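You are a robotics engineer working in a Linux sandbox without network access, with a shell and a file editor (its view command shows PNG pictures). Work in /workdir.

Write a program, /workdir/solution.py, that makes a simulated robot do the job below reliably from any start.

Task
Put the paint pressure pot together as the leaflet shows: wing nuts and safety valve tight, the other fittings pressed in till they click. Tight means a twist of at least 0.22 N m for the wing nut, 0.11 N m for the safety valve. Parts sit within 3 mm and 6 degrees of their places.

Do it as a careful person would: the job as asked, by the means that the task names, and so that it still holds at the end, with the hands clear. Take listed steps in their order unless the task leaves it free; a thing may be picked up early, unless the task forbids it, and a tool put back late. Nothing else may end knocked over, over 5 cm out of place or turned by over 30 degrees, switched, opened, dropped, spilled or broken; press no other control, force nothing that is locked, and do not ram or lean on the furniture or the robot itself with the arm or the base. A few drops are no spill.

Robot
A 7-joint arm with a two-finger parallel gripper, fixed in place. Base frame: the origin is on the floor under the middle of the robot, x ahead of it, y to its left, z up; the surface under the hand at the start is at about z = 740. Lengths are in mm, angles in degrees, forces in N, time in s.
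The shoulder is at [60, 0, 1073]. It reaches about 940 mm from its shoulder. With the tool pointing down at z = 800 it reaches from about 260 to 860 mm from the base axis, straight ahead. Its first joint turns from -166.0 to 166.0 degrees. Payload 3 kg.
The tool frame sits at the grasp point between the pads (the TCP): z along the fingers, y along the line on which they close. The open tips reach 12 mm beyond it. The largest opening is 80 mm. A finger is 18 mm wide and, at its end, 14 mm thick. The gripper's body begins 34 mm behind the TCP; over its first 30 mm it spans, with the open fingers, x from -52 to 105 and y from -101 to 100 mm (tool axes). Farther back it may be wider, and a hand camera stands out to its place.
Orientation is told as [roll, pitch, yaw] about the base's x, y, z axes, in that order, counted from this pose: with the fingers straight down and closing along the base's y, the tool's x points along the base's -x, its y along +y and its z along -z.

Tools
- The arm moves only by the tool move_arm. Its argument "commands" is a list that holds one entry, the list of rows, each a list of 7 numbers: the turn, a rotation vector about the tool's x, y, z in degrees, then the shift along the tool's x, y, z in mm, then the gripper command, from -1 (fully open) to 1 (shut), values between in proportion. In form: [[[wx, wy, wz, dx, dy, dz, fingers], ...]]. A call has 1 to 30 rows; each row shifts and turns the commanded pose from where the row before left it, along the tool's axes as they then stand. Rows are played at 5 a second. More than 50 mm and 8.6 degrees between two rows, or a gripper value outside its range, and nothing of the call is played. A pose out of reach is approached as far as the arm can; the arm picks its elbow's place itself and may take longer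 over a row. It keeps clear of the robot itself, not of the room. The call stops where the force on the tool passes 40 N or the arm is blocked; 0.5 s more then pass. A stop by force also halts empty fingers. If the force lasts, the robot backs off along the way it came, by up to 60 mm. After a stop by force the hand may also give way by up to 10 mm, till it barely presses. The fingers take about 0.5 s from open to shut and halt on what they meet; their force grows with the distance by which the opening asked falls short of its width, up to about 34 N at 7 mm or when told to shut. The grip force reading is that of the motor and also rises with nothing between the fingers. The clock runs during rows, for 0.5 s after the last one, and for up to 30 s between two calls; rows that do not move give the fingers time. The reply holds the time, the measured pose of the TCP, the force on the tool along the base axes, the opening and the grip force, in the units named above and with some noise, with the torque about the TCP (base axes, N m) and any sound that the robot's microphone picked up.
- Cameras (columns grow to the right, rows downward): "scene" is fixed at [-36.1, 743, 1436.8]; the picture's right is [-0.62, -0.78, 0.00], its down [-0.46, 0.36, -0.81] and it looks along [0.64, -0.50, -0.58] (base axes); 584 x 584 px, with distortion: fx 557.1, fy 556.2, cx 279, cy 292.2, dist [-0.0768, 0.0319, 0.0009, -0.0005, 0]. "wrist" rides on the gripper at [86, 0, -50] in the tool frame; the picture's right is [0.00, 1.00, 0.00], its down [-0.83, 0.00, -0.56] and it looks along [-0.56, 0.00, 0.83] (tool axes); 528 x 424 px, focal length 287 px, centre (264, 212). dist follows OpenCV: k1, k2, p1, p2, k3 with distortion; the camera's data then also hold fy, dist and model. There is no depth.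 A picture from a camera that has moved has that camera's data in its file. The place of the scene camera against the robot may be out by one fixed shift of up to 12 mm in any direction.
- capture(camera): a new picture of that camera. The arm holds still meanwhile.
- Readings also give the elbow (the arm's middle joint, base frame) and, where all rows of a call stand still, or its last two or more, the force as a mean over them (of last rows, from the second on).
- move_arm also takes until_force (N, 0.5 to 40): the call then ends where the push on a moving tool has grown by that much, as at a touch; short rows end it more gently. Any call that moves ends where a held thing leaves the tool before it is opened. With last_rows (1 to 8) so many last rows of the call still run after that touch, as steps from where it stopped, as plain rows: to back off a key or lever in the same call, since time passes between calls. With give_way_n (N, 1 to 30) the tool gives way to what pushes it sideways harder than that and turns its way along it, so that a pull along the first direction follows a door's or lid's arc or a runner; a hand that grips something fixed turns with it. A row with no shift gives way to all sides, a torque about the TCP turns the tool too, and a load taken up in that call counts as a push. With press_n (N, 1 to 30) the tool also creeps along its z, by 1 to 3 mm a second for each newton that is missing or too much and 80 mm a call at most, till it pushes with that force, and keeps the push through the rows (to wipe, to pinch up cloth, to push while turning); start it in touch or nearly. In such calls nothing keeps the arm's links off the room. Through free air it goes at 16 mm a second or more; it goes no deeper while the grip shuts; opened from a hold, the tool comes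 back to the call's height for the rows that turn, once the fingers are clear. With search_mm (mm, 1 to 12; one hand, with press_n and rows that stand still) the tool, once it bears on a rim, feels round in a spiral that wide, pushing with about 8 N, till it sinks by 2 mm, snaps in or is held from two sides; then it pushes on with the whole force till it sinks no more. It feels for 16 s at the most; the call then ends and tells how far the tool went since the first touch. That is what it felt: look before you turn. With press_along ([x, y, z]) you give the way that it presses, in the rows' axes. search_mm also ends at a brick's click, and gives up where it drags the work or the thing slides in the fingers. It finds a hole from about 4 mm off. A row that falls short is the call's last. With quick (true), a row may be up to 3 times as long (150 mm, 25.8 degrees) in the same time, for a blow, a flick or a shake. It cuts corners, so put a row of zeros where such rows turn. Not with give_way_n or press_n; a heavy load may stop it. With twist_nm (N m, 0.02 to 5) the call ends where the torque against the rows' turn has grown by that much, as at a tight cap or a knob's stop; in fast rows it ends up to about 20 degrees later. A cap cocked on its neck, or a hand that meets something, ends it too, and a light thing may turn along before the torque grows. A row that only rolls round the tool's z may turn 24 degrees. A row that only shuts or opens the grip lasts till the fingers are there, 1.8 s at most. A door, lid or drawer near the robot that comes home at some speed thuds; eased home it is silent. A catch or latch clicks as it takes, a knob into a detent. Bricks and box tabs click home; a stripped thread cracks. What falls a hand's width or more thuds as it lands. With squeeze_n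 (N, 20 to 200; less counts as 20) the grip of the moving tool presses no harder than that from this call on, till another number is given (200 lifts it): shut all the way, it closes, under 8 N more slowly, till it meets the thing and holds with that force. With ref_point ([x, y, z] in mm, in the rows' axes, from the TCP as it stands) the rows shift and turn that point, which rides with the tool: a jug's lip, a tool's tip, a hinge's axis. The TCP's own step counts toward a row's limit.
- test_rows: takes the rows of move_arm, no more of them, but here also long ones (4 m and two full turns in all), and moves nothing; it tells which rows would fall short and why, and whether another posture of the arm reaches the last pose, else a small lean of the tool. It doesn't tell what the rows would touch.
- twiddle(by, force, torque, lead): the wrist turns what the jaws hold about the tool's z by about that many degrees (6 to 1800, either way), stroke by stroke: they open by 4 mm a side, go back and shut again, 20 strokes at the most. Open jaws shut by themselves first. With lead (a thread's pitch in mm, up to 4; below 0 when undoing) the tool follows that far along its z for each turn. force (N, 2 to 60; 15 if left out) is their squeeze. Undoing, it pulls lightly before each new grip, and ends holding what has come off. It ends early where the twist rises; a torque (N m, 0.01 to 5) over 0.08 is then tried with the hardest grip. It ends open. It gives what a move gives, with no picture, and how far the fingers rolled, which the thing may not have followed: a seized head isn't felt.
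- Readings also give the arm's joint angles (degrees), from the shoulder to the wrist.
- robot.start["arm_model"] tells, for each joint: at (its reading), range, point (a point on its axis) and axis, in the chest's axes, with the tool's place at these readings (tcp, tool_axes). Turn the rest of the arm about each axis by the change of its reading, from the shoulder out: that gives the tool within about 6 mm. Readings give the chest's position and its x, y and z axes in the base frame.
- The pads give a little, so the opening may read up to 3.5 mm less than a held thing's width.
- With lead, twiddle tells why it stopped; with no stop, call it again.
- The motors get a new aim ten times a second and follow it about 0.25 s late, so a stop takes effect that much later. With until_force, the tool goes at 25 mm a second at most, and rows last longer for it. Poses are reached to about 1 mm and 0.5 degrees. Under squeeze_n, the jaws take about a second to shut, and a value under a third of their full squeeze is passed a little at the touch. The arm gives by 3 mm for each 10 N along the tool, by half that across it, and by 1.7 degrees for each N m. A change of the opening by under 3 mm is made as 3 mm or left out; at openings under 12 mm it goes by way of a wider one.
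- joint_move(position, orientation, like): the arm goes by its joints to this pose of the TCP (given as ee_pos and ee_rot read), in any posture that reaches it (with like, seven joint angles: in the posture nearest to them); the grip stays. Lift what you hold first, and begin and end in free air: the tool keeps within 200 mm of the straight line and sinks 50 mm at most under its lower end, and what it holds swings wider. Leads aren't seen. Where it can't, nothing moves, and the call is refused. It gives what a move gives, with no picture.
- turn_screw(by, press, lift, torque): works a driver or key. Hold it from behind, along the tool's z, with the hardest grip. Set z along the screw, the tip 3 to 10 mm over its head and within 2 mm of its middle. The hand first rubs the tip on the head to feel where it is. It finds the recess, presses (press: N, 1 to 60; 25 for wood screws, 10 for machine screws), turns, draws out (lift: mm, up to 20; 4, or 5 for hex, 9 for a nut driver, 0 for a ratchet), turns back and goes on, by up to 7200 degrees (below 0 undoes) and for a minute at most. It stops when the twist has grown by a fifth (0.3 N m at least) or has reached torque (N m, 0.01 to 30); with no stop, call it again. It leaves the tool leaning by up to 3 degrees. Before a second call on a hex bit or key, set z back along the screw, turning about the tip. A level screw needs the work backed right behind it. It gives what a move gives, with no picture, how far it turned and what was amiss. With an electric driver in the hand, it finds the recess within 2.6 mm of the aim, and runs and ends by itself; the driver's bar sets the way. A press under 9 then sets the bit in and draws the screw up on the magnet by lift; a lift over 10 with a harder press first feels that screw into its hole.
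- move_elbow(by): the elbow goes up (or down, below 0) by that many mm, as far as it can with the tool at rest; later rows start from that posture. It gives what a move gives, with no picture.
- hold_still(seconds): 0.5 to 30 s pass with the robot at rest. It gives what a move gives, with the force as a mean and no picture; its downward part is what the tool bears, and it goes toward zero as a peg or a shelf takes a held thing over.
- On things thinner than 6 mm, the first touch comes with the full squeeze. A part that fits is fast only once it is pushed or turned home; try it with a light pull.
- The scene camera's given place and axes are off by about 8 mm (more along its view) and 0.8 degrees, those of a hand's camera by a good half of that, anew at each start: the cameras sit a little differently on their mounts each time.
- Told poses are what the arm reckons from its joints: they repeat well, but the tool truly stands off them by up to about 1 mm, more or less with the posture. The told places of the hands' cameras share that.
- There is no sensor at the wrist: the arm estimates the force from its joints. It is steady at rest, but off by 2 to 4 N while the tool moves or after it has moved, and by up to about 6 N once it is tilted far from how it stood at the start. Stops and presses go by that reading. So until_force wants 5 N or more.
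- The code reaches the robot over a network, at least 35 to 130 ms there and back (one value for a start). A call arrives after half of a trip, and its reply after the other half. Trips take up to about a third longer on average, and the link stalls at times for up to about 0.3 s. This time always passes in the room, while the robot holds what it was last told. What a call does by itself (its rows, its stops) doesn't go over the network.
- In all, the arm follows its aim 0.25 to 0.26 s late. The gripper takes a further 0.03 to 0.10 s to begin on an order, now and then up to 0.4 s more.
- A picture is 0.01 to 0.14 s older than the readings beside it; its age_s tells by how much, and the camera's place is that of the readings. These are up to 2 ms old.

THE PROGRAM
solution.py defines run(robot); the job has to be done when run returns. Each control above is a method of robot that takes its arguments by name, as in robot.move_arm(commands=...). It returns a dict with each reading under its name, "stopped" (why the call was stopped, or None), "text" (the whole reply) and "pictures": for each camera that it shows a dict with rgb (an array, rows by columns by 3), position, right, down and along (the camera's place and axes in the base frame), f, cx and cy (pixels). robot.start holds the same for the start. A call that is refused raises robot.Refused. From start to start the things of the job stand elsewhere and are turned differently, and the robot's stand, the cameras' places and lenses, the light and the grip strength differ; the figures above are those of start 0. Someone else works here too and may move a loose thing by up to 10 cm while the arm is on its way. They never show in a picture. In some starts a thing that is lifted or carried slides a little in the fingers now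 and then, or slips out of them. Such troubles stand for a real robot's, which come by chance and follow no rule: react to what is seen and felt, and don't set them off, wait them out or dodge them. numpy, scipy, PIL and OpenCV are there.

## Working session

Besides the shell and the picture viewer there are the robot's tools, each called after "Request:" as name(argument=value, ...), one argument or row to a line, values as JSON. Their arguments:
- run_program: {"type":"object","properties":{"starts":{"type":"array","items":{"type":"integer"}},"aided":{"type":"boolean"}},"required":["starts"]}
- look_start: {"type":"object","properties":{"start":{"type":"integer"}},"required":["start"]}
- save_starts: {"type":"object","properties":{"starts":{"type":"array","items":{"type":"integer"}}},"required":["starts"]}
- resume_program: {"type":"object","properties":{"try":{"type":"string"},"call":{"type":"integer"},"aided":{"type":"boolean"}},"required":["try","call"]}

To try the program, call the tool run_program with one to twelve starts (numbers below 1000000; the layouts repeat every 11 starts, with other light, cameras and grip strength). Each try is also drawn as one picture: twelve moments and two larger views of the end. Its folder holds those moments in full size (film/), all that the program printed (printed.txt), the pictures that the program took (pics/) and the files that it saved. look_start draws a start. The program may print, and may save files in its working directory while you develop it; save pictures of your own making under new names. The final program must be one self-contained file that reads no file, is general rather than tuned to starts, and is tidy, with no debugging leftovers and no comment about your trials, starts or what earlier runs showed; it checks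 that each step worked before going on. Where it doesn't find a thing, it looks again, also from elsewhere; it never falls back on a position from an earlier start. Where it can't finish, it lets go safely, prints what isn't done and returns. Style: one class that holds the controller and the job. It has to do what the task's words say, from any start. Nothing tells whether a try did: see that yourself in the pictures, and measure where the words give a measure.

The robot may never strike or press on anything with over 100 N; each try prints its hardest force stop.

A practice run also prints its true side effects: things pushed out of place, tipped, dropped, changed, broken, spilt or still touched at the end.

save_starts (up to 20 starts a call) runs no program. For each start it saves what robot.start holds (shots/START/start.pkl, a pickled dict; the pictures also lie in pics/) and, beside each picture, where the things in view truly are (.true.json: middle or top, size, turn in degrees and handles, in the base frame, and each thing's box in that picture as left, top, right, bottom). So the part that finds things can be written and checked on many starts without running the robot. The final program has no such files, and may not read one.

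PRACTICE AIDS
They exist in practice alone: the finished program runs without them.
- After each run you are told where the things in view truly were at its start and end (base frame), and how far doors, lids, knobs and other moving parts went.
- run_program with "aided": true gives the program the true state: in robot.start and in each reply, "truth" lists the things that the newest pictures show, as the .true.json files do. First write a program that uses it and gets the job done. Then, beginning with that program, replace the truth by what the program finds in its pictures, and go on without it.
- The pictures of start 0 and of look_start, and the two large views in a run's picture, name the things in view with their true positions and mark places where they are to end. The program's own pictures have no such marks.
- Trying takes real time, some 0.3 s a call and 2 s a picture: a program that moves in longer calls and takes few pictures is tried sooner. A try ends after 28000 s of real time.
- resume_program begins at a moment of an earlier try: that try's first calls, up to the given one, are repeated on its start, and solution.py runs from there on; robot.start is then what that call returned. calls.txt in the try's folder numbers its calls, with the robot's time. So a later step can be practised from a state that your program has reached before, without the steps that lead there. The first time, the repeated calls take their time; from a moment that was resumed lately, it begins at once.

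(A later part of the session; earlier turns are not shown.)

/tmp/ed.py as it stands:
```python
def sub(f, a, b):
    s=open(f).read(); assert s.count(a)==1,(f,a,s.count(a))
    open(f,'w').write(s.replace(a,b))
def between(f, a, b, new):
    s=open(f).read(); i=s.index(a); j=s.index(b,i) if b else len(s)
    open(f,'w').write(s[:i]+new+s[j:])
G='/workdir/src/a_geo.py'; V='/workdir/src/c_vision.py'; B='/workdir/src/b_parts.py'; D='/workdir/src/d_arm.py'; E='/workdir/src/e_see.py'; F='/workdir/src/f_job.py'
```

```bash
cd /workdir; cat src/f_job.py; cat devhooks0.py devtail.py
```

```text
    # ------------------------------------------------------------ taking parts

    def seat_of(self, part):
        return self.part(part.on).pose @ frame(*part.seat)

    def plan_seat(self, part, hold):
        """The tool's pose at which a part, held like that, is let go on its seat; None if there is none."""
        seat = shifted(self.seat_of(part), UP * part.stop)
        tools = [seat @ frame(yaw=yaw) @ inverse(hold) for yaw in range(0, 360, 360 if part.kind == "lid" else 10)]
        tools = [tool for tool in tools
                 if self.in_reach(tool) and self.in_reach(shifted(tool, UP * (part.entry - part.stop + 12)))]
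        tools.sort(key=lambda tool: abs(self.posture(tool)[6] - 45))
        slack, opening = UP * (3.5 if part.wall else 1), part.width + 0.4 * part.spare
        return next((tool for margin in (7, 4, 2, 0.5) for tool in tools
                     if self.has_room(shifted(tool, slack), opening, margin, part)), None)

    def upright_grips(self, part):
        """Ways to take a standing part, as (cost, tool pose, opening, what is done with it next).

        A ring that has caught on the pot's lip is taken a little higher, on its raised side. A nut that stands too
        near something is taken by its wings and set down elsewhere.
        """
        pose, nut = levelled(part.pose) if tilt(part.pose) < 6 else part.pose, part.kind == "nut"
        sides, rises = ((1, -1), (0, 2.2)) if part.wall else ((0,), (0,))
        for yaw, lean in product(range(0, 360, 15), range(-24, 25, 4)):
            if nut and yaw % 180:
                for cost, height in ((120, 18),) if yaw % 90 else ((80, 18), (90, 26)):
                    yield cost + abs(lean), pose @ frame(yaw=yaw) @ pointing(z=height, lean=lean), 52, "lay"
                continue
            for side, rise, (extra, share) in product(sides, rises, ((0, 1), (20, 0.5))):
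                tool = pose @ frame(yaw=yaw) @ pointing(0, side * part.wall, part.grip + rise, 0, lean)
                higher = place(inverse(part.pose), tool[:3, 3])[2] - part.grip
                yield 2 * abs(lean) + 6 * rise * higher + extra, tool, part.width + share * part.spare, "fit"

    def lying_grips(self, part):
        """Ways to take a part that lies on its side.

        A nut is best pinched by the tips of its wings, with these towards the camera, and then stood up. A fitting
        taken with the hand leaning over its top can be fitted in that grip. Else the part is laid down elsewhere.
        """
        nut, skin = part.kind == "nut", place(part.pose, skin_of(SHAPES[part.kind]))
        for along in (17, 14, 9, 4) if nut else (part.grip, part.grip + 4, *np.arange(6, part.grip - 5, 15)):
            point = place(part.pose, (0, 0, along))
            under = ground_under(self.board, [point, place(part.pose, (0, 0, 3))])
            ground = max([skin[:, 2].min() - 3, *under[under < point[2]]])
            for turn, lean in product(range(-180, 180, 10), (0, 12, -12, 24, -25, 40, 45, 50)):
                low = ground + 0.5 + FINGERTIP * np.cos(np.radians(lean)) + 10 * np.sin(np.radians(abs(lean)))
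                tool = pointing(*point[:2], low if nut else max(low, point[2]),
                                heading(part.pose[:3, 2]) + turn + 180 * nut, lean)
                local = place(inverse(tool), skin)
                width = 2 * np.abs(local[np.abs(local[:, 0]) < 14, 1]).max(initial=0)
                skew = min(abs(wrapped(turn, 180)), 0.5 * abs(wrapped(turn - 90, 180)))
                then, cost = "lay", 140 if skew > 10 else 90 if abs(wrapped(turn, 180)) <= 10 else 100
                if nut and along > 12 and abs(turn) <= 10 and tilt(part.pose) + lean < 101:
                    then, cost = "stand", 40
                elif not nut and along >= part.grip and abs(turn) <= 10 and tilt(part.pose) - lean < 52:
                    then, cost = "fit", tilt(part.pose) - lean
                cost += 0.4 * skew + 0.3 * abs(lean) + (-along if nut else 0.3 * abs(along - part.grip))
                for extra, spare, rise in ((0, 12 if nut else 20, 0), (6, 7 if nut else 10, 0), (9, 12, 3)):
                    if width + spare < 80:
                        yield cost + extra, shifted(tool, UP * rise), width + spare, then

    def plan_grip(self, part):
        """The best way to take a part that leaves the hand room; its cost is infinite if there is none."""
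        options, twist = [], self.posture(self.tool)[6]
        for cost, tool, width, then in self.upright_grips(part) if standing(part) else self.lying_grips(part):
            cost += 0.02 * (abs(self.posture(tool)[6] - twist) + abs(self.posture(tool)[6] - 45))
            cost += 30 * sum(apart(tool, failed) < 15 and abs(tool[:3, 1] @ failed[:3, 1]) > 0.9
                             for failed in self.failed_grips)
            options += [Record(cost=cost + extra, tool=tool, width=width, then=then, margin=margin)
                        for extra, margin in ((0, 6), (6, 3), (14, 1.5))]
        for grip in sorted(options, key=lambda grip: grip.cost):
            way = [grip.tool, grip.tool @ frame(z=-25), grip.tool @ frame(z=-60), lifted(part, grip.tool)]
            if (all(self.in_reach(pose) and self.has_room(pose, grip.width, grip.margin, part) for pose in way)
                    and self.has_room(grip.tool, part.width, grip.margin, part) and self.way_out(way[2])
                    and (grip.then != "fit" or self.plan_seat(part, inverse(grip.tool) @ part.pose) is not None)):
                return grip
        return Record(cost=np.inf, tool=None)

    def choose(self, part):
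        """Of like parts, this step gets the one that is easiest to take."""
        likes = [other for other in self.loose() if other.kind == part.kind and other.pose is not None]
        if len(likes) > 1:
            easiest = min(likes, key=lambda other: self.plan_grip(other).cost)
            part.pose, easiest.pose = easiest.pose, part.pose

    def approach(self, part):
        """Brings the hand over a part until a last look finds it where it was thought to be. Gives the grip."""
        for _ in range(8):
            if part.pose is None:
                self.look_for(part)
            self.choose(part)
            planned = self.plan_grip(part)
            if planned.tool is None:
                self.travel(self.overhead(part.pose[:3, 3], max(part.pose[2, 3] + part.grip + 110, 940)))
            else:
                self.width = planned.width
                self.travel(self.drawn_in(planned.tool @ frame(z=-100 if is_large(part.kind) else -60)))
            if self.locate(part):
                grip = self.plan_grip(part)
                if grip.tool is None:
                    raise RuntimeError(f"the hand can't get at the {part.kind}")
                if (planned.tool is not None and apart(planned.tool, grip.tool) < 12
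                        and norm(turn_of(inverse(planned.tool) @ grip.tool)) < 35):
                    return grip
        raise RuntimeError(f"the {part.kind} is never where it seemed to be")

    def pick(self, part, grip):
        """Grips a part and lifts it. For one that lies low, the fingertips go right down onto the ground."""
        self.width = grip.width
        self.failed_grips.append(grip.tool)
        self.move(grip.tool @ frame(z=-40))
        self.settle(grip.tool @ frame(z=-18), pace=15)
        if not self.creep(grip.tool) and apart(self.tool, grip.tool) > 2.5:
            raise RuntimeError(f"the fingers met something beside the {part.kind}")
        if not standing(part) and touches([(fingers(round(grip.width)), grip.tool)], self.bodies(part), 1.5):
            self.creep(shifted(grip.tool, -UP * 4), pace=1, force=5)
        self.set_fingers(part.shut)
        if abs(self.opening - part.width) > 3 if grip.then == "fit" else self.opening < 5:
            self.set_fingers(grip.width)
            raise RuntimeError(f"the fingers missed the {part.kind}")
        self.held, self.hold = part, inverse(self.tool) @ part.pose
        if grip.then == "fit":
            self.hold = turned(self.hold, swing(self.hold[:3, 2], self.hold[:3, 2] * (1, 0, 1)), (0, 0, 0))
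        if not self.creep(lifted(part, self.tool), pace=5, force=18):
            self.let_go(0.4)
            raise RuntimeError(f"the {part.kind} doesn't come free")
        self.failed_grips.pop()
        self.leave_edge()

    def leave_edge(self):
        """Carries what is held away from the table's front edge before it is lifted high."""
        here = place(inverse(self.board), self.tool[:3, 3])
        inward = shifted(self.tool, self.board[:3, 0] * (-75 - here[0]))
        for goal in (shifted(inward, UP * rise) for rise in range(0, 90, 10) if here[0] < -90):
            if self.in_reach(goal) and self.clear(goal):
                return self.travel(goal)

    def free_spot(self, tools):
        """A clear place on the board for the hand to go through these poses, given as from the origin."""
        tools = [shifted(tool, UP * max(0, 1.5 - place(tool, skin_of(fingers(60)))[:, 2].min())) for tool in tools]
        spots = [self.board @ frame(x, y) for x in range(-190, 121, 10) for y in range(-420, 421, 10)]
        spots.sort(key=lambda spot: apart(spot, self.tool) + 2 * apart(spot, self.board @ frame(-110, 240)))
        for margin, spot in product((3, 1), spots):
            if not touches([(ELBOW_ROOM, spot)], self.bodies(), margin - 1):
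                for twist in (105, 120, 90, 75, 135, 45, 0, -60, -90):
                    turned_spot = frame(*spot[:3, 3], self.azimuth(spot) + twist)
                    poses = [turned_spot @ tool for tool in tools]
                    if (all(self.in_reach(pose) for pose in (turned_spot @ pointing(z=80), *poses))
                            and all(self.has_room(pose, 60, margin) for pose in poses)
                            and not touches(self.load(shifted(poses[0], UP * 9)), self.bodies(), 4)):
                        return turned_spot
        raise RuntimeError("there is no free place on the board")

    def let_go(self, share):
        """Frees the held part, by that share of the fingers' spare room."""
        part, self.held = self.held, None
        part.pose = self.tool @ self.hold
        self.set_fingers(self.opening + share * part.spare)

    def put_down(self):
        """Sets the held part down on a free place, so that it is easy to take again; its top end is not left low."""
        part = self.held
        hanging = self.tool @ self.hold
        way = -self.tool[:3, 0] if tilt(hanging) < 45 else hanging[:3, 2] * (-1 if part.kind == "nut" else 1)
        by = np.clip(tilt(hanging) - 98, 0, 24) if tilt(self.tool) > 174 else 0
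        righting = swing(hanging[:3, 2], UP) * by / max(tilt(hanging), 1)
        tool = frame(yaw=-heading(way)) @ turned(shifted(self.tool, -self.tool[:3, 3]), righting)
        skin = np.vstack([place(self.hold, skin_of(SHAPES[part.kind])), skin_of(fingers(round(self.opening)))])
        tool = shifted(tool, -UP * place(tool, skin)[:, 2].min())
        again = pointing(*place(tool @ self.hold, (0, 0, part.grip))[:2], max(tool[2, 3], 16) + 3,
                         lean=45 if tilt(hanging) > 45 and part.kind != "nut" else 0)
        tool = self.free_spot([tool, tool @ frame(z=-45), again, again @ frame(z=-60)]) @ tool
        self.travel(shifted(tool, UP * 30))
        self.creep(shifted(tool, UP * 0.5), pace=1.5, force=6)
        self.let_go(0.8)
        self.move(self.tool @ frame(z=-40))

    def set_aside(self):
        """Empties the hand: a part goes back into its holder if it can, else onto a free place."""
        part = self.held
        if part.kind in HOLDERS:
            home = Record(**{**vars(part), "on": "pot", "seat": HOLDERS[part.kind]})
            with suppress(RuntimeError):
                self.bring(home)
                self.lower(home)
                self.let_go(0.8)
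            self.back_off()
        if self.held:
            self.put_down()

    def stand_up(self, nut):
        """Leans the hand over and drags the nut's foot on the board, so that it swivels upright between the pads."""
        pivot = place(self.hold, (0, 0, 15)) * (1, 0, 1)
        arc = [pointing(17.2 * np.sin(angle) - 18.4, 0, 17.2 * np.cos(angle) - 0.8, lean=50) @ frame(*-pivot)
               for angle in np.linspace(np.radians(-10) - np.arcsin(self.hold[2, 2]), np.radians(36), 5)]
        way_in = [pointing(*arc[0][:3, 3] + UP * rise, lean=lean) for rise, lean in ((60, 0), (50, 25), (40, 50))]
        way_in += [shifted(arc[0], UP * 20)]
        spot = self.free_spot([arc[0], arc[-1], *way_in])
        arc, way_in = ([spot @ pose for pose in poses] for poses in (arc, way_in))
        self.travel(way_in[0])
        self.move(*way_in[1:])
        self.settle(shifted(arc[0], UP * 8), pace=15)
        self.creep(shifted(arc[0], -UP * 5), pace=1.2, force=5)
        self.play([shifted(pose, self.tool[:3, 3] - arc[0][:3, 3])
                   for start, end in zip(arc, arc[1:]) for pose in self.line(start, end, 1.5)])
        self.let_go(1)
        nut.pose = spot @ frame(yaw=90)
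        self.move(shifted(self.tool, UP * 25), *way_in[2::-1])

    def fetch(self, part):
        """Takes a part up in a grip in which it can be fitted."""
        for _ in range(6):
            grip = self.approach(part)
            self.pick(part, grip)
            if grip.then == "fit":
                return
            if grip.then == "stand" and self.opening > 36:
                self.stand_up(part)
            else:
                self.put_down()
        raise RuntimeError(f"the {part.kind} won't stand up")

    # ------------------------------------------------------------ fitting them

    def aimed(self, part, height):
        """The tool's pose, near its present one, that holds the part in line with its seat, that far above it."""
        seat, now = self.seat_of(part) @ frame(z=height), self.tool @ self.hold
        if part.kind == "lid":
            return seat @ inverse(self.hold)
        return shifted(turned(self.tool, swing(now[:3, 2], seat[:3, 2]), now[:3, 3]), seat[:3, 3] - now[:3, 3])

    def above_seat(self, part):
        return place(inverse(self.seat_of(part)), (self.tool @ self.hold)[:3, 3])[2]

    def line_up(self, part, height):
        """Brings the held part in line with its seat by sight, and looks again after a large correction."""
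        for _ in range(3):
            view = self.look()
            self.look_at_hold(view)
            self.look_at_pot(view)
            self.settle(self.aimed(part, height), pace=5)
            if norm((self.tool @ self.hold - view.tool @ self.hold)[:2, 3]) < 2.5:
                return

    def bring(self, part):
        """Carries the held part to just over its seat."""
        self.look_at_hold(self.look())
        tool = self.plan_seat(part, self.hold)
        if tool is None:
            raise RuntimeError(f"the {part.kind} can't be fitted as it is held")
        self.travel(shifted(tool, UP * (part.entry - part.stop + 12)))
< truncated lines 254-257 >
...wn, however the hand leans."""
        self.play([self.tool] * rows, press_along=(-UP @ self.tool[:3, :3]).tolist(), **options)

    def lower(self, part):
        """Lowers the held part till it is home, feeling for the hole if it comes to rest on the rim."""
        for radius in (3, 5, None):
            if self.above_seat(part) > part.entry:
                self.creep(self.aimed(part, part.stop if part.entry < 50 else part.entry - 12), pace=2, force=7)
            if part.stop + 8 < self.above_seat(part) < part.entry - 5:
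                if self.creep(shifted(self.tool, UP * (part.stop + 6 - self.above_seat(part))), pace=5):
                    if part.kind == "liner":
                        self.line_up(part, 3)
                        self.line_up(part, part.stop)
                    else:
                        self.creep(shifted(self.tool, UP * (part.stop - self.above_seat(part))), pace=2)
            if self.above_seat(part) < part.stop + (7 if part.kind in PUSH_FITS else 3.5):
                return
            if radius is None or part.wall:
                raise RuntimeError(f"the {part.kind} doesn't go in")
            self.push(3, press_n=5, search_mm=radius)

    def press_home(self, part):
        """Presses a push fit in till it clicks, or till it stands a light pull."""
        for force in (21, 28):
            self.push(10, press_n=force)
            self.play([shifted(self.tool, UP * 0.5 * force)] * 2)
            if self.clicked or not self.creep(shifted(self.tool, UP * 7), pace=1.2, force=7):
                return
        raise RuntimeError(f"the {part.kind} doesn't click")

    def insert(self, part):
        self.bring(part)
        self.clicked = False
        self.lower(part)
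        if part.kind in PUSH_FITS:
            self.press_home(part)
        self.let_go(0.4)
        part.placed, part.turned = True, 0.0
        part.pose = self.seat_of(part) if part.kind == "lid" else raised_to(part.pose, self.seat_of(part)[2, 3])

    def feel_twist(self, screw, rest):
        """Turns on by small steps till the twist is enough. Gives the twist that goes when the fingers open."""
        for _ in range(7):
            self.roll(2.5)
            torque = self.reply["wrist_torque"][2]
            if torque - rest > 1.4 * screw.enough:
                break
        self.set_fingers(screw.open)
        return torque - self.reply["wrist_torque"][2]

    def tighten(self, part):
        """Screws a nut or the valve down, stroke by stroke, till the wrist feels that it is tight. Tells whether it is.

        The valve is gripped. The jaws only fork a nut's hub and push its wings, which allows the hand to lean.
        """
        screw, seat = SCREWS[part.kind], self.seat_of(part)
        base = (seat[:3, 3] + raised_to(part.pose, seat[2, 3])[:3, 3]) / 2
        outward = heading(base - self.shoulder)
        middle = next(posture for posture in (np.array([*base + UP * screw.height, *-lean * frame(yaw=outward)[:3, 1], 45])
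                                              for lean in range(30)) if self.in_reach(self.pose_of(posture)))

        def pose_at(twist):
            return self.pose_of(np.append(middle[:6], twist))

        face = heading(part.pose[:3, 0]) + screw.phase - outward
        if apart(self.tool, pose_at(0)) > 15:
            self.width = screw.open
            self.travel(shifted(pose_at(face + screw.period * ((185 - face) // screw.period)), UP * 30))
        self.set_fingers(screw.open)
        self.settle(pose_at(self.posture(self.tool)[6]), pace=8)
        for _ in range(24):
            first = face + screw.period * ((185 - face) // screw.period)
            self.roll(self.posture(self.tool)[6] - first)
            rest, self.width = self.reply["wrist_torque"][2], screw.shut
            left = screw.travel - part.turned
            pace = 23 if left > 420 else 11 if left > 60 else 5
            self.roll(min(first + 78, 28 * pace), pace, twist_nm=screw.stop)
            loaded = self.reply["stopped"] or self.reply["wrist_torque"][2] - rest > screw.enough
            torque = self.feel_twist(screw, rest) if loaded else 0.0
            twist, self.width = self.posture(self.tool)[6], screw.open
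            face = min(first, twist + screw.lag)
            part.turned += first - face
            part.pose = frame(*base, face + outward - screw.phase)
            if torque > screw.enough:
                return True
            if loaded:
                self.settle(pose_at(twist))
        return False

    def sight(self, part):
        """Where a fitted part shows, as told from its seat; None if it doesn't show clearly."""
        view = self.look()
        self.look_at_pot(view)
        yaws = {"nut": (0, -15, 15), "valve": (0, -20, 20)}.get(part.kind, (0,))
        starts = [shifted(part.pose @ frame(yaw=yaw), shift) for yaw in yaws for shift in grid(2, 2)[::2]]
        doubt = (2, 2, 1, 0.5, 0.5, 1) if part.kind == "liner" else (2, 2, 2, 1, 1, 5)
        score, pose = best_of(self.refit(part, [view], start, doubt) for start in starts)[0]
        return inverse(self.seat_of(part)) @ pose if score > 0.4 else None

    def inspect(self, part, felt_home):
        """Lifts the hand off a fitted part and looks whether it sits right, from a second side if in doubt.

        A click, or tightness after the full run of the thread, counts for more than an unclear picture.
        """
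        self.move(self.drawn_in(shifted(self.tool, UP * 55)), pace=20)
        off = self.sight(part)
        if off is None or not sits_right(part.kind, off):
            twist = self.posture(self.tool)[6]
            self.travel(self.overhead(part.pose[:3, 3], self.tool[2, 3] + 10, twist + (90 if twist < 45 else -90)))
            off = self.sight(part)
        if off is not None and sits_right(part.kind, off):
            part.pose = raised_to(levelled(self.seat_of(part) @ off), self.seat_of(part)[2, 3])
        elif not felt_home:
            part.placed = off is not None and part.kind in SCREWS
            part.pose = None if off is None else self.seat_of(part) @ off
            raise RuntimeError(f"the {part.kind} doesn't sit right")

    # ------------------------------------------------------------ the job

    def assemble(self, part):
        if not part.placed:
            if self.held is not part:
                self.fetch(part)
            self.insert(part)
        if part.kind in SCREWS:
            tight = self.tighten(part)
            self.inspect(part, tight and part.turned > 0.8 * SCREWS[part.kind].travel)
            if not tight:
                raise RuntimeError(f"the {part.kind} doesn't get tight")
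        else:
            self.inspect(part, part.kind in PUSH_FITS and self.clicked)
        part.done = True

    def back_off(self):
        """Gets the hand off whatever it may be touching."""
        if not self.held and self.reply["gripper_force"] > 5:
            self.set_fingers(self.opening + 12)
        self.creep(self.drawn_in(shifted(self.tool, UP * 40)), pace=5, force=15)

    def persist(self, step, *arguments):
        """Tries a step till it works. Every other new try starts afresh, with an empty hand or a new survey."""
        for attempt in range(7):
            try:
                if attempt:
                    self.back_off()
                if attempt in (2, 4, 6) and self.board is not None:
                    self.set_aside() if self.held else self.survey()
                return step(*arguments)
            except (RuntimeError, self.robot.Refused) as trouble:
                print(f"Trouble: {trouble}")
        raise RuntimeError("a step failed again and again")

    def withdraw(self):
        """Leaves the hand empty and well clear of the work."""
        if self.held:
            self.set_aside()
        if self.board is not None:
            self.travel(self.drawn_in(raised_to(self.tool, max(self.tool[2, 3], 1060))))

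    def run(self):
        with suppress(RuntimeError):
            self.persist(self.calibrate)
            self.persist(self.survey)
            for part in self.parts:
                self.persist(self.assemble, part)
        with suppress(RuntimeError):
            self.persist(self.withdraw)
        left = [part.kind for part in self.parts if not part.done]
        print(f"Not done: {', '.join(left)}." if left else "The pot is put together.")


def run(robot):
    PotAssembly(robot).run()
import builtins
LOG = open('log.txt', 'w')
def say(s, *a, loud=False):
    line = ' '.join(str(x) for x in ('[%d]' % s.robot.n, *a))
    print(line, file=LOG, flush=True); print('#', line, file=s.robot.log, flush=True)
    if loud: print(line, flush=True)
Dev.say = say
def trace(name, after):
    base = getattr(PotAssembly, name)
    def f(s, *a, **k):
        try: r = base(s, *a, **k)
        except RuntimeError as e:
            if not getattr(e, 'told', 0): s.say('TROUBLE in', name, e); e.told = 1
            raise
        s.say(name, *after(s, r, *a)); return r
    setattr(Dev, name, f)
def rel(s, part, T): return (inverse(s.seat_of(part)) @ T)
trace('calibrate', lambda s, r: (desc(s.pot.pose), s.err('pot', s.pot.pose), 'camera', s.camera[:3, 3]))
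trace('survey', lambda s, r, *a: ['%s %s;' % (p.kind, None if p.pose is None else (place(inverse(s.board), p.pose[:3, 3]).round().tolist(), round(tilt(p.pose)))) for p in s.parts if not p.placed])
trace('refit', lambda s, r, p, *a: (p.kind, '%.2f' % r[0], desc(r[1])))
trace('hunt', lambda s, r, p, *a: (p.kind, np.round([x[0] for x in r[:6]], 2).tolist()))
trace('locate', lambda s, r, p: (p.kind, r, desc(p.pose), s.err(p.kind, p.pose)))
trace('plan_grip', lambda s, r, p: (p.kind, '%.0f' % r.cost, r.tool is not None and (s.posture(r.tool), round(r.width), r.then, r.margin)))
trace('look_for', lambda s, r, p: (p.kind, desc(p.pose), s.err(p.kind, p.pose)))
trace('pick', lambda s, r, p, g: (p.kind, 'op', s.opening, 'hold', s.hold[:3, 3], s.hold[:3, 2].round(2).tolist()))
trace('look_at_hold', lambda s, r, v: ('%.2f' % r, s.hold[:3, 3], swing(-UP, s.hold[:3, 2]), s.err(s.held.kind, v.tool @ s.hold)))
trace('look_at_pot', lambda s, r, v: (desc(s.pot.pose), s.err('pot', s.pot.pose)))
trace('stand_up', lambda s, r, p: (desc(p.pose),))
trace('put_down', lambda s, r: ())
trace('bring', lambda s, r, p: (desc(rel(s, p, s.tool @ s.hold)),))
trace('lower', lambda s, r, p: (desc(rel(s, p, s.tool @ s.hold)), s.reply['ft_force']))
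trace('press_home', lambda s, r, p: (desc(rel(s, p, s.tool @ s.hold)), s.reply['ft_force']))
trace('tighten', lambda s, r, p, *a: (p.kind, desc(p.pose), 'tight %s turned %.0f' % (r, p.turned)))
trace('feel_twist', lambda s, r, *a: ('%.2f' % r,))
trace('sight', lambda s, r, p: (p.kind, desc(r), s.err(p.kind, None if r is None else s.seat_of(p) @ r)))
trace('inspect', lambda s, r, p, *a: (p.kind,))
trace('set_aside', lambda s, r: ())
_assemble = PotAssembly.assemble
def assemble(s, p):
    if p.done: return
    _assemble(s, p); s.save(p.kind)
Dev.assemble = assemble
def dev_run(s):
    if s.board is not None: s.calibrate = lambda: None; s.survey_ = True
    s.run()
Dev.dev_run = dev_run
def persist(s, step, *a):
    if s.__dict__.pop('calibrate', None): return
    if s.__dict__.pop('survey_', None): return
    PotAssembly.persist(s, step, *a)
    if step.__name__ == 'f' and not a and s.surveys == 1 and not any(p.placed for p in s.parts): s.save('survey')
Dev.persist = persist


# ======== DEV TAIL
import pickle, time, os, traceback
np.set_printoptions(precision=1, suppress=True, linewidth=200)
SKIP = ('text', 'time_s', 'ee_pos', 'ee_rot', 'ft_force', 'wrist_torque', 'opening', 'gripper_force', 'joint angles', 'elbow',
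        "joints allow a turn about the tool's z of", 'chest position', 'chest axes', 'pictures', 'truth', 'mean force', 'stops so far')
NAMES = dict(pot='pressure pot', liner='pot liner', gasket='lid gasket', lid='pot lid', nut='wing nut', valve='safety valve',
             tube='pickup tube', gauge='pressure gauge', regulator='air regulator', knob='regulator knob')
def desc(T):
    return 'None' if T is None else '%s t%.1f y%.1f' % (T[:3, 3], tilt(T), heading(T[:3, 0]))
class Spy:
    def __init__(s, robot): s.r = robot; s.start = robot.start; s.Refused = robot.Refused; s.n = 0; s.truth = []; s.log = open('moves.txt', 'w')
    def __getattr__(s, name):
        def call(**k):
            s.n += 1
            l = getattr(s.r, name)(**k); s.last = l
            if l.get('truth') is not None: s.truth = l['truth']
            if 'ee_pos' in l:
                print(s.n, name[:4], len(k['commands'][0]) if 'commands' in k else '', {a: b for a, b in k.items() if a != 'commands'} or '', 't', l['time_s'], l['ee_pos'], l['ee_rot'], 'F', l['ft_force'], 'T', l['wrist_torque'], 'op', l['opening'], l['gripper_force'],
                      np.round(l['joint angles']).astype(int).tolist(), {a: str(b)[:90] for a, b in l.items() if a not in SKIP and b is not None} or '', file=s.log, flush=True)
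            else: print(s.n, name, str(l.get('text'))[:150].replace('\n', ' ') if name != 'capture' else '', file=s.log, flush=True)
            return l
        return call
class Dev(PotAssembly):
    depth = 0
    def say(s, *a):
        print('[%d]' % s.robot.n, *a, flush=True); print('#', *a, file=s.robot.log, flush=True)
    def look(s, *a, **k):
        v = super().look(*a, **k); l = s.robot.last
        pickle.dump(dict(l['pictures']['wrist'], pose=(v.tool[:3, 3], v.tool[:3, :3]), opening=s.opening, truth=l.get('truth'), mount=inverse(make_view(l['pictures']['wrist']).pose) @ v.pose, board=s.board,
                         things=[(t.kind, t.pose) for t in [s.pot, *s.parts]], held=s.held and s.held.kind, hold=s.hold), open('v%04d.pkl' % s.robot.n, 'wb'))
        return v
    def err(s, kind, T):
        if T is None: return ''
        P = skin_of(SHAPES[kind]); c = place(T, (P.min(0) + P.max(0)) / 2)
        L = [t for t in s.robot.truth if t['name'] == NAMES[kind]]
        if not L: return ''
        t = min(L, key=lambda t: norm(t['centre'] - c))
        return 'ERR %s (true t%s y%s)' % (c - t['centre'], t['tilt'], t['yaw'])
    def save(s, tag):
        pickle.dump({k: v for k, v in s.__dict__.items() if k != 'robot'}, open('state%04d.pkl' % s.robot.n, 'wb')); s.say('STATE', tag, 't', s.reply['time_s'], 'cpu %.0f' % time.process_time())
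exec(open('/workdir/devhooks.py').read())
def run(robot):
    spy = Spy(robot)
    if 'arm_model' in robot.start and robot.start['time_s'] < 0.2: job = Dev(spy)
    else:
        t, n, f = min((l.split() for l in open('/workdir/resume.txt')), key=lambda l: abs(float(l[0]) - robot.start['time_s']))
        job = Dev.__new__(Dev); job.failed_grips = []; job.__dict__.update(pickle.load(open(f, 'rb'))); job.camera = job.camera @ job.__dict__.pop('mount', np.eye(4)); job.robot = spy; spy.n = int(n); job.note(robot.start); job.width = job.opening
    try: job.dev_run()
    except Exception: print(traceback.format_exc()[-900:])
```

```bash
cd /workdir; sed -n 250,260p src/f_job.py; cp -r src src_c8; ./use.sh devhooks0.py; nproc; cat sum.sh lg.sh lg2.sh; ls /tmp/ed.py
```

```text
        tool = self.plan_seat(part, self.hold)
        if tool is None:
            raise RuntimeError(f"the {part.kind} can't be fitted as it is held")
        self.travel(shifted(tool, UP * (part.entry - part.stop + 12)))
        self.line_up(part, part.entry + 4)

    def push(self, rows, **options):
        """Lets the arm press straight down, however the hand leans."""
        self.play([self.tool] * rows, press_along=(-UP @ self.tool[:3, :3]).tolist(), **options)

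    def lower(self, part):
2
#!/bin/sh
for r in "$@"; do echo "== $r $(grep STATE $r/log.txt | tail -1)"; grep 'TROUBLE\|put_down\|set_aside\|locate.*False\|survey .*None\|sight.*None' $r/log.txt | grep -v STATE | sed -e 's/ (true.*//' -e 's/  */ /g' | cut -c1-${W:-130} | head -${N:-12}
grep 'feel_twist\|tighten' $r/log.txt | awk '/feel/{printf "%s ",$3} /tighten/{printf "(%s) ",$NF} END{print ""}'
grep '] sight' $r/log.txt | grep -v None | sed -e 's/ ERR.*//' -e 's/^[^ ]* sight //' -e 's/ y.*//' -e 's/  */ /g' -e 's/\[ /[/' | awk '$1!="nut"{printf "%s; ",$0} END{print ""}'; done
#!/bin/sh
# lg.sh RUN a b : compact log
grep -v "${X:-refit\|look_at_pot\|feel_\|inspect}" runs/$1/log.txt | awk -v a=${2:-0} -v b=${3:-99999} '{n=substr($1,2,length($1)-2)+0} n>=a && n<=b' | sed -e 's/array//' -e 's/  */ /g' -e 's/\[ /[/g' -e 's/ ,/,/g' | uniq | cut -c1-${W:-135}
#!/bin/sh
# lg2.sh RUN a b : very compact log
X="${X:-refit\|look_at_pot\|feel_\|inspect\|hunt\|survey\|STATE\|look_at_hold\|slipped}" W=${W:-112} ./lg.sh $1 $2 $3 | awk '/plan_grip/{pg=$0;next} /locate.*True/{lo=$0;next} /\] pick|TROUBLE/{if(lo)print lo; if(pg)print pg; pg="";lo=""} {print}' | sed -e 's/\.[0-9]*\([], ]\)/\1/g' -e 's/(\[/[/'
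/tmp/ed.py
```

Request:
run_program(
  starts=[81,84,86,90,93,96],
  aided=true,
)

```text
start 81: the program ran to its end; ended at 1623 s after 590 calls; force stops 0; side effects: none; picture: runs/038_start81/film.png
truly, at the start (base frame, mm): pot liner middle [849.0, -303.0, 813.0], turned 78.0 degrees; lid gasket middle [796.0, -55.0, 766.0], turned -90.0 degrees; pot lid middle [771.0, 385.0, 782.0], turned -90.0 degrees; wing nut middle [645.0, 534.0, 760.0], turned -61.0 degrees; wing nut middle [555.0, 485.0, 760.0], turned -165.0 degrees; wing nut middle [628.0, 438.0, 760.0], turned 35.0 degrees; wing nut middle [568.0, 76.0, 760.0], turned -83.0 degrees; pickup tube middle [606.0, -25.0, 837.0], turned -90.0 degrees; air regulator middle [606.0, -90.0, 789.0], turned -90.0 degrees; regulator knob middle [546.0, 345.0, 763.0], turned 51.0 degrees; pressure gauge middle [696.0, -264.0, 773.0], turned 149.0 degrees; safety valve middle [606.0, -225.0, 785.0], turned -90.0 degrees
truly, at the end (base frame, mm): pot lid middle [758.0, 144.0, 905.0], turned -92.0 degrees; wing nut middle [651.0, 129.0, 760.0], turned 2.0 degrees; wing nut middle [814.0, 83.0, 904.0], turned 14.0 degrees; wing nut middle [700.0, 204.0, 904.0], turned 22.0 degrees; wing nut middle [697.0, 87.0, 904.0], turned 23.0 degrees; pickup tube middle [606.0, -25.0, 837.0], turned -90.0 degrees; air regulator middle [606.0, -90.0, 789.0], turned -90.0 degrees; regulator knob middle [546.0, 345.0, 763.0], turned 51.0 degrees; pressure gauge middle [696.0, -264.0, 773.0], turned 149.0 degrees; safety valve middle [606.0, -225.0, 785.0], turned -90.0 degrees; pressure pot middle [757.0, 144.0, 831.0], turned -92.0 degrees; paint pot board middle [721.0, 145.0, 776.0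], turned -90.0 degrees
Trouble: the nut slipped out of the fingers
Trouble: the nut slipped out of the fingers
Trouble: the nut doesn't sit right
Trouble: the nut slipped out of the fingers
Trouble: the hand can't get at the nut
Trouble: the hand can't get at the nut
Trouble: the hand can't get at the nut
Trouble: the hand can't get at the nut
Trouble: the hand can't get at the nut
Trouble: the hand can't get at the nut
Trouble: the hand can't get at the nut
Not done: nut, valve, tube, gauge, regulator, knob.

start 84: the program ran to its end; ended at 1332 s after 500 calls; force stops 0; side effects: none; picture: runs/038_start84/film.png
truly, at the start (base frame, mm): pot liner middle [760.0, -343.0, 813.0], turned 28.0 degrees; lid gasket middle [696.0, -105.0, 766.0], turned -90.0 degrees; pot lid middle [671.0, 335.0, 782.0], turned -90.0 degrees; wing nut middle [464.0, 465.0, 760.0], turned -76.0 degrees; wing nut middle [578.0, 503.0, 760.0], turned -94.0 degrees; wing nut middle [539.0, 480.0, 760.0], turned 99.0 degrees; wing nut middle [432.0, 54.0, 749.0], turned 103.0 degrees; pickup tube middle [506.0, -75.0, 837.0], turned -90.0 degrees; air regulator middle [506.0, -140.0, 789.0], turned -90.0 degrees; regulator knob middle [522.0, 243.0, 763.0], turned -98.0 degrees; pressure gauge middle [572.0, -79.0, 773.0], turned -167.0 degrees; safety valve middle [506.0, -275.0, 785.0], turned -90.0 degrees; pressure pot middle [656.0, 95.0, 831.0], turned -90.0 degrees; paint pot board middle [621.0, 95.0, 776.0], turned -90.0 degrees
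truly, at the end (base frame, mm): pot lid middle [657.0, 95.0, 905.0], turned -90.0 degrees; wing nut middle [714.0, 36.0, 904.0], turned -153.0 degrees; wing nut middle [598.0, 155.0, 904.0], turned 8.0 degrees; wing nut middle [597.0, 37.0, 904.0], turned -164.0 degrees; pickup tube middle [506.0, -75.0, 837.0], turned -90.0 degrees; air regulator middle [506.0, -140.0, 789.0], turned -90.0 degrees; pressure gauge middle [572.0, -79.0, 773.0], turned -167.0 degrees; safety valve middle [506.0, -275.0, 785.0], turned -90.0 degrees
Trouble: the nut slipped out of the fingers
Trouble: the nut slipped out of the fingers
Trouble: the nut doesn't show anywhere
Trouble: the nut doesn't show anywhere
Trouble: the nut doesn't show anywhere
Trouble: the nut doesn't show anywhere
Trouble: the nut doesn't show anywhere
Trouble: the nut doesn't show anywhere
Not done: nut, valve, tube, gauge, regulator, knob.

start 86: the program ran to its end; ended at 1179 s after 568 calls; force stops 0; side effects: none; picture: runs/038_start86/film.png
truly, at the start (base frame, mm): pot liner middle [686.0, -330.0, 809.0], turned -133.0 degrees; lid gasket middle [696.0, -55.0, 766.0], turned -90.0 degrees; pot lid middle [671.0, 385.0, 782.0], turned -90.0 degrees; wing nut middle [532.0, 417.0, 760.0], turned -100.0 degrees; wing nut middle [546.0, 540.0, 760.0], turned -171.0 degrees; wing nut middle [471.0, 552.0, 760.0], turned -3.0 degrees; wing nut middle [456.0, 293.0, 760.0], turned 86.0 degrees; pickup tube middle [506.0, -25.0, 837.0], turned -90.0 degrees; air regulator middle [506.0, -90.0, 789.0], turned -90.0 degrees; regulator knob middle [533.0, 277.0, 763.0], turned -84.0 degrees; safety valve middle [506.0, -225.0, 785.0], turned -90.0 degrees
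truly, at the end (base frame, mm): pot lid middle [657.0, 145.0, 905.0], turned -91.0 degrees; wing nut middle [715.0, 86.0, 904.0], turned 35.0 degrees; wing nut middle [716.0, 203.0, 904.0], turned 36.0 degrees; wing nut middle [597.0, 87.0, 904.0], turned -161.0 degrees; wing nut middle [598.0, 204.0, 904.0], turned 13.0 degrees; pickup tube middle [658.0, 191.0, 856.0], turned -71.0 degrees; air regulator middle [657.0, 145.0, 940.0], turned -90.0 degrees; regulator knob middle [657.0, 145.0, 971.0], turned -14.0 degrees; pressure gauge middle [657.0, 95.0, 918.0], turned -26.0 degrees; safety valve middle [607.0, 145.0, 919.0], turned -41.0 degrees; pressure pot middle [656.0, 145.0, 831.0], turned -91.0 degrees; paint pot board middle [621.0, 145.0, 776.0], turned -90.0 degrees
Trouble: the nut slipped out of the fingers
The pot is put together.

start 90: the program ran to its end; ended at 1077 s after 514 calls; force stops 0; side effects: none; picture: runs/038_start90/film.png
truly, at the start (base frame, mm): pot liner middle [778.0, -345.0, 813.0], turned -49.0 degrees; lid gasket middle [796.0, -155.0, 766.0], turned -90.0 degrees; pot lid middle [771.0, 285.0, 782.0], turned -90.0 degrees; wing nut middle [547.0, 423.0, 760.0], turned -126.0 degrees; wing nut middle [558.0, 339.0, 760.0], turned 68.0 degrees; wing nut middle [633.0, 383.0, 760.0], turned 101.0 degrees; wing nut middle [536.0, 503.0, 750.0], turned 115.0 degrees; pickup tube middle [606.0, -125.0, 837.0], turned -90.0 degrees; air regulator middle [606.0, -190.0, 789.0], turned -90.0 degrees; regulator knob middle [543.0, 151.0, 763.0], turned 174.0 degrees; pressure gauge middle [573.0, -64.0, 773.0], turned -153.0 degrees; safety valve middle [606.0, -325.0, 785.0], turned -90.0 degrees
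truly, at the end (base frame, mm): pot lid middle [756.0, 45.0, 905.0], turned -91.0 degrees; wing nut middle [814.0, -15.0, 904.0], turned 17.0 degrees; wing nut middle [697.0, -13.0, 904.0], turned 16.0 degrees; wing nut middle [698.0, 105.0, 904.0], turned -177.0 degrees; wing nut middle [816.0, 103.0, 904.0], turned 13.0 degrees; pickup tube middle [757.0, 91.0, 856.0], turned -41.0 degrees; air regulator middle [756.0, 45.0, 940.0], turned -101.0 degrees; regulator knob middle [756.0, 45.0, 971.0], turned 163.0 degrees; pressure gauge middle [755.0, -5.0, 918.0], turned 176.0 degrees; safety valve middle [706.0, 46.0, 919.0], turned -41.0 degrees; pressure pot middle [756.0, 45.0, 831.0], turned -91.0 degrees; paint pot board middle [721.0, 45.0, 776.0], turned -90.0 degrees
Trouble: the nut slipped out of the fingers
The pot is put together.

start 93: the program ran to its end; ended at 1044 s after 503 calls; force stops 2, the hardest at 40 N; side effects: none; picture: runs/038_start93/film.png
truly, at the start (base frame, mm): pot liner middle [796.0, 401.0, 813.0], turned -52.0 degrees; lid gasket middle [602.0, 453.0, 766.0], turned -45.0 degrees; pot lid middle [273.0, 747.0, 782.0], turned -45.0 degrees; wing nut middle [100.0, 796.0, 760.0], turned -106.0 degrees; wing nut middle [69.0, 714.0, 760.0], turned 62.0 degrees; wing nut middle [113.0, 622.0, 760.0], turned -43.0 degrees; wing nut middle [272.0, 445.0, 760.0], turned -6.0 degrees; pickup tube middle [446.0, 340.0, 837.0], turned -45.0 degrees; air regulator middle [492.0, 294.0, 789.0], turned -45.0 degrees; regulator knob middle [467.0, 238.0, 763.0], turned 122.0 degrees; pressure gauge middle [692.0, 176.0, 761.0], turned -128.0 degrees; safety valve middle [588.0, 199.0, 785.0], turned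 -45.0 degrees; pressure pot middle [432.0, 566.0, 831.0], turned -45.0 degrees; paint pot board middle [407.0, 542.0, 776.0], turned -45.0 degrees
truly, at the end (base frame, mm): pot lid middle [433.0, 567.0, 905.0], turned -45.0 degrees; wing nut middle [433.0, 649.0, 904.0], turned -120.0 degrees; wing nut middle [350.0, 567.0, 904.0], turned 58.0 degrees; wing nut middle [516.0, 566.0, 904.0], turned -116.0 degrees; wing nut middle [432.0, 483.0, 904.0], turned -123.0 degrees; pickup tube middle [400.0, 600.0, 856.0], turned 5.0 degrees; air regulator middle [433.0, 567.0, 940.0], turned -45.0 degrees; regulator knob middle [433.0, 567.0, 971.0], turned 167.0 degrees; pressure gauge middle [468.0, 532.0, 918.0], turned -93.0 degrees; safety valve middle [397.0, 532.0, 919.0], turned 5.0 degrees; pressure pot middle [433.0, 566.0, 831.0], turned -45.0 degrees; paint pot board middle [407.0, 542.0, 776.0], turned -45.0 degrees; leaflet middle [562.0, 906.0, 873.0], turned -45.0 degrees
The pot is put together.

start 96: the program ran to its end; ended at 1128 s after 506 calls; force stops 0; side effects: none; picture: runs/038_start96/film.png
truly, at the start (base frame, mm): pot liner middle [728.0, 199.0, 810.0], turned 2.0 degrees; lid gasket middle [531.0, 383.0, 766.0], turned -45.0 degrees; pot lid middle [202.0, 676.0, 782.0], turned -45.0 degrees; wing nut middle [90.0, 778.0, 760.0], turned 18.0 degrees; wing nut middle [-20.0, 613.0, 760.0], turned -31.0 degrees; wing nut middle [1.0, 710.0, 760.0], turned -39.0 degrees; wing nut middle [319.0, 324.0, 760.0], turned 171.0 degrees; pickup tube middle [375.0, 269.0, 837.0], turned -45.0 degrees; air regulator middle [421.0, 223.0, 789.0], turned -45.0 degrees; regulator knob middle [94.0, 479.0,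 763.0], turned 165.0 degrees; pressure gauge middle [330.0, 208.0, 761.0], turned -38.0 degrees; safety valve middle [517.0, 128.0, 785.0], turned -45.0 degrees
truly, at the end (base frame, mm): pot lid middle [363.0, 495.0, 905.0], turned -45.0 degrees; wing nut middle [279.0, 496.0, 904.0], turned 83.0 degrees; wing nut middle [361.0, 413.0, 904.0], turned -119.0 degrees; wing nut middle [445.0, 495.0, 904.0], turned -109.0 degrees; wing nut middle [362.0, 579.0, 904.0], turned 58.0 degrees; pickup tube middle [330.0, 528.0, 856.0], turned -25.0 degrees; air regulator middle [363.0, 495.0, 940.0], turned -45.0 degrees; regulator knob middle [363.0, 495.0, 971.0], turned 179.0 degrees; pressure gauge middle [398.0, 460.0, 918.0], turned -3.0 degrees; safety valve middle [328.0, 460.0, 919.0], turned -2.0 degrees; pressure pot middle [362.0, 496.0, 831.0], turned -45.0 degrees; paint pot board middle [337.0, 471.0, 776.0], turned -45.0 degrees; leaflet middle [473.0, 856.0, 873.0], turned -41.0 degrees
Trouble: the nut slipped out of the fingers
The pot is put together.
```

```bash
cd /workdir; ./sum.sh runs/038*; W=150 ./lg2.sh 038_start81 60 460 | head -70
```

```text
== runs/038_start81 [545] STATE nut t 1373.1 cpu 455
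[161] TROUBLE in stand_up the nut slipped out of the fingers
[183] TROUBLE in stand_up the nut slipped out of the fingers
[207] put_down
[406] sight nut None 
[408] sight nut None 
[408] TROUBLE in inspect the nut doesn't sit right
[431] put_down
[443] TROUBLE in stand_up the nut slipped out of the fingers
[469] put_down
0.52 (2200) 0.82 (2200) (3246) 0.82 (2201) 
liner [0.1 0.5 -0.3] t0.1; gasket [0.1 -0.7 0.1] t0.0; lid [-0.4 0.1 0. ] t0.1; 
== runs/038_start84 [396] STATE nut t 851.7 cpu 134
[190] sight nut None 
[202] TROUBLE in pick the nut slipped out of the fingers
[316] put_down
[394] sight nut None 
[408] TROUBLE in pick the nut slipped out of the fingers
[426] survey nut None; valve ([-150.0, -370.0, 9.0], 0); tube ([-151.0, -170.0, -1.0], 0); gauge ([-85.0, -172.0, -0.0], 3); regul
[426] TROUBLE in look_for the nut doesn't show anywhere
[435] survey nut None; valve ([-150.0, -370.0, 8.0], 0); tube ([-151.0, -170.0, -0.0], 1); gauge ([-84.0, -173.0, -1.0], 2); regul
[443] survey nut None; valve ([-150.0, -371.0, 9.0], 0); tube None; gauge ([-84.0, -175.0, 2.0], 3); regulator ([-151.0, -236.0, 5
[443] TROUBLE in look_for the nut doesn't show anywhere
[453] survey nut None; valve ([-150.0, -370.0, 10.0], 0); tube ([-151.0, -170.0, -1.0], 1); gauge ([-83.0, -173.0, 0.0], 3); regul
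[453] TROUBLE in look_for the nut doesn't show anywhere
0.79 (2217) 0.10 0.41 0.77 (2192) 0.74 (2199) 
liner [0.9 -0.3 0. ] t0.2; gasket [0. -0.6 -0.4] t0.2; lid [0.2 0. 0.3] t0.1; 
== runs/038_start86 [567] STATE knob t 1176.6 cpu 156
[293] TROUBLE in stand_up the nut slipped out of the fingers
[384] put_down
0.43 0.62 (2222) 0.14 0.45 (2177) 0.84 (2203) 0.56 (2187) 0.57 (1086) 
liner [-0.5 -1.2 0.2] t0.0; gasket [0.3 -0. 0.1] t0.2; lid [0.9 0.2 0.1] t0.1; valve [0.1 0.1 -0.3] t0.2; tube [-0.1 0.5 -0.2] t0.1; gauge [0.1 0. -0.2] t0.1; regulator [0.8 1.1 -0.7] t0.6; knob [-0.8 -1.7 -1. ] t0.8; 
== runs/038_start90 [513] STATE knob t 1074.7 cpu 143
[100] TROUBLE in stand_up the nut slipped out of the fingers
[324] put_down
0.65 (2209) 0.46 (2185) 0.70 (2197) 0.77 (2203) 0.60 (1084) 
liner [-0.6 -0.1 0. ] t0.1; gasket [0.3 0.4 -0.2] t0.1; lid [0.2 -0.1 0.2] t0.0; valve [-0. 0.2 -0.4] t0.1; tube [0.7 0.1 -0.9] t0.3; gauge [0.1 -0.1 -0.1] t0.2; regulator [0.9 1.3 -0.9] t0.6; knob [-0.6 -1.7 -1.2] t0.3; 
== runs/038_start93 [502] STATE knob t 1042.1 cpu 126
[313] put_down
0.67 (2213) 0.80 (2197) 0.73 (2201) 0.63 (2197) 0.71 (1084) 
liner [0.7 -0.3 0. ] t0.1; gasket [0.5 0.1 0. ] t0.3; lid [0.3 0.9 0.2] t0.1; valve [-0.1 0.2 -0.1] t0.2; tube [0. 0.2 0.2] t0.1; gauge [0. -0.1 0.3] t0.2; regulator [0.6 1. -0.4] t0.7; knob [-0.9 -1.8 -0.2] t0.8; 
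== runs/038_start96 [505] STATE knob t 1126.4 cpu 174
[251] TROUBLE in stand_up the nut slipped out of the fingers
[324] put_down
0.54 (2198) 0.58 (2190) 0.72 (2196) 0.83 (2205) 0.12 0.84 (1090) 
liner [0. -0.1 -0.1] t0.1; gasket [0.4 0.1 -0.1] t0.2; lid [-0. 0. -0.1] t0.0; valve [0.2 0. 0.3] t0.3; tube [0.1 1.3 -0.8] t0.2; gauge [0. 0.1 -0.3] t0.3; regulator [0.8 1.3 -1. ] t0.8; knob [-1.1 -2.2 -0.6] t0.8; 
[61] bring [0 -0 7] t0 y-0.0
[62] lower [-0 -0 2] t0 y-0 [0, 0, -0]
[65] sight gasket [0 -0 0] t0 y-0 ERR [0 -0 0] (true t0 y-94.0)
[67] locate lid True [771 385 763] t0 y0 ERR [0 0 -0] (true t0 y-90.0)
[67] plan_grip lid 16 ([771, 385, 789, 6, -4, 0, 31]), 42, 'fit', 6)
[73] pick lid op 27 hold [4 -0 25] [-0, 0, -0]
[78] bring [0 -0 26 ] t0 y0.0
[79] lower [0 -0 0] t0 y-0 [0, -0, -6]
[82] sight lid [-0 0 0 ] t0 y0 ERR [0 0 -0] (true t0 y-90.0)
[84] locate nut True [623 449 759] t89 y34 ERR [-0 -0 -0 ] (true t90 y35.0)
[84] plan_grip nut 24 ([633, 435, 764, 0, -0, 0, 87]), 54, 'stand', 6)
[91] pick nut op 39 hold [-17 0 4] [1, -0, -0]
[98] stand_up [645 385 752 ] t0 y-161.7
[100] locate nut True [645 383 752] t0 y3 ERR [-0 -0 0] (true t0 y3.0)
[100] plan_grip nut 2 ([645, 383, 768, -0, 0, 0, -30]), 36, 'fit', 6)
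[106] pick nut op 16 hold [-0 0 15] [-0, -0, -1]
[110] bring [0 -0 19] t0 y60.2
[112] lower [-0 0 7] t0 y60 [-2, 1, -1]
[148] tighten nut [697 203 893 ] t0 y20 tight True turned 2200
[150] sight nut [-0 0 -0] t0 y23 ERR [0 0 -0 ] (true t0 y23.0)
[152] locate nut True [656 537 760] t89 y-60 ERR [-0 -0 0] (true t90 y-61.0)
[152] plan_grip nut 24 ([641, 529, 764, 0, -0, 0, -12]), 54, 'stand', 6)
[160] pick nut op 39 hold [-16 -0 4] [1, 0, -0]
[169] look_for nut [627 461 760] t91 y156 ERR [-0 0 0] (true t90 y156.0)
[172] locate nut True [627 461 760] t89 y156 ERR [0 0 0] (true t90 y156.0)
[172] plan_grip nut 30 ([634, 477, 764, 0, -0, 0, 196]), 54, 'stand', 6)
[181] pick nut op 38 hold [-16 3 4] [0, -0, -0]
[195] locate nut True [560 474 759] t89 y-164 ERR [0 0 -0] (true t90 y-165.0)
[195] plan_grip nut 73 ([556, 491, 764, 0, -0, 0, 60]), 54, 'lay', 6)
[203] pick nut op 39 hold [17 0 4] [-1, 0, -0]
[207] put_down
[209] locate nut True [672 397 759] t89 y45 ERR [-0 0 -0] (true t90 y45.0)
[209] plan_grip nut 28 ([684, 385, 764, 0, -0, 0, 93]), 54, 'stand', 6)
[215] pick nut op 38 hold [-16 3 5] [0, -0, -0]
[223] stand_up [635 465 751] t0 y-141.0
[227] locate nut True [634 466 752] t0 y129 ERR [-0 -0 0] (true t0 y129.0)
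[227] plan_grip nut 1 ([634, 466, 768, -0, -0, 0, 90]), 36, 'fit', 6)
[233] pick nut op 16 hold [0 -0 16] [-0, 0, -1]
[237] bring [0 0 19] t0 y49.9
[240] lower [-0 -0 8] t0 y49 [0, -3, 0]
[272] tighten nut [814 87 893 ] t0 y10 tight True turned 2200
[274] sight nut [-0 -0 0] t0 y14 ERR [-0 0 0] (true t0 y15.0)
[276] locate nut True [629 391 765] t122 y-154 ERR [0 -0 -0] (true t123 y-155.0)
[276] plan_grip nut 46 ([624, 402, 767, -20, -14, 0, -90]), 54, 'stand', 3)
[283] pick nut op 40 hold [-10 -2 6] [0, 0, 0]
[292] stand_up [645 385 751] t0 y-161.6
[296] locate nut True [652 375 765] t122 y-10 ERR [-0 0 -0] (true t123 y-10.0)
[296] plan_grip nut 40 ([650, 363, 767, 24, -4, 0, 48]), 54, 'stand', 3)
[302] pick nut op 40 hold [-10 -0 6] [0, 0, 0]
[311] stand_up [645 385 751] t0 y-161.6
[315] locate nut True [645 379 759] t90 y13 ERR [-0 -0 -0] (true t90 y13.0)
[315] plan_grip nut 24 ([649, 363, 764, 0, -0, 0, 71]), 54, 'stand', 6)
[324] pick nut op 39 hold [-17 0 4] [1, -0, 0]
[332] stand_up [645 385 751] t0 y-161.6
[336] locate nut True [644 391 752] t0 y108 ERR [-0 -0 0] (true t0 y109.0)
[336] plan_grip nut 1 ([644, 391, 768, -0, 0, 0, 74]), 36, 'fit', 6)
[343] pick nut op 15 hold [0 -0 16] [-0, -0, -1]
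[350] bring [-0 0 20] t0 y49.7
[353] lower [2 -2 6] t0 y49 [0, 1, -1]
[404] tighten nut [698 85 893 ] t0 y43 tight False turned 3246
[406] sight nut None 
[408] sight nut None 
[417] look_for nut [578 79 760] t90 y-83 ERR [0 0 -0 ] (true t90 y-84.0)
[419] locate nut True [578 79 759] t90 y-83 ERR [0 -0 -0] (true t90 y-84.0)
[419] plan_grip nut 88 ([561, 77, 764, 0, -0, 0, -81]), 48, 'lay', 6)
[426] pick nut op 12 hold [-3 16 5] [0, -0, 0]
[431] put_down
[433] locate nut True [642 391 760] t89 y51 ERR [0 -0 0] (true t90 y52.0)
[433] plan_grip nut 24 ([656, 380, 764, 0, -0, 0, 109]), 53, 'stand', 6)
[442] pick nut op 39 hold [-17 0 4] [1, 0, -0]
```

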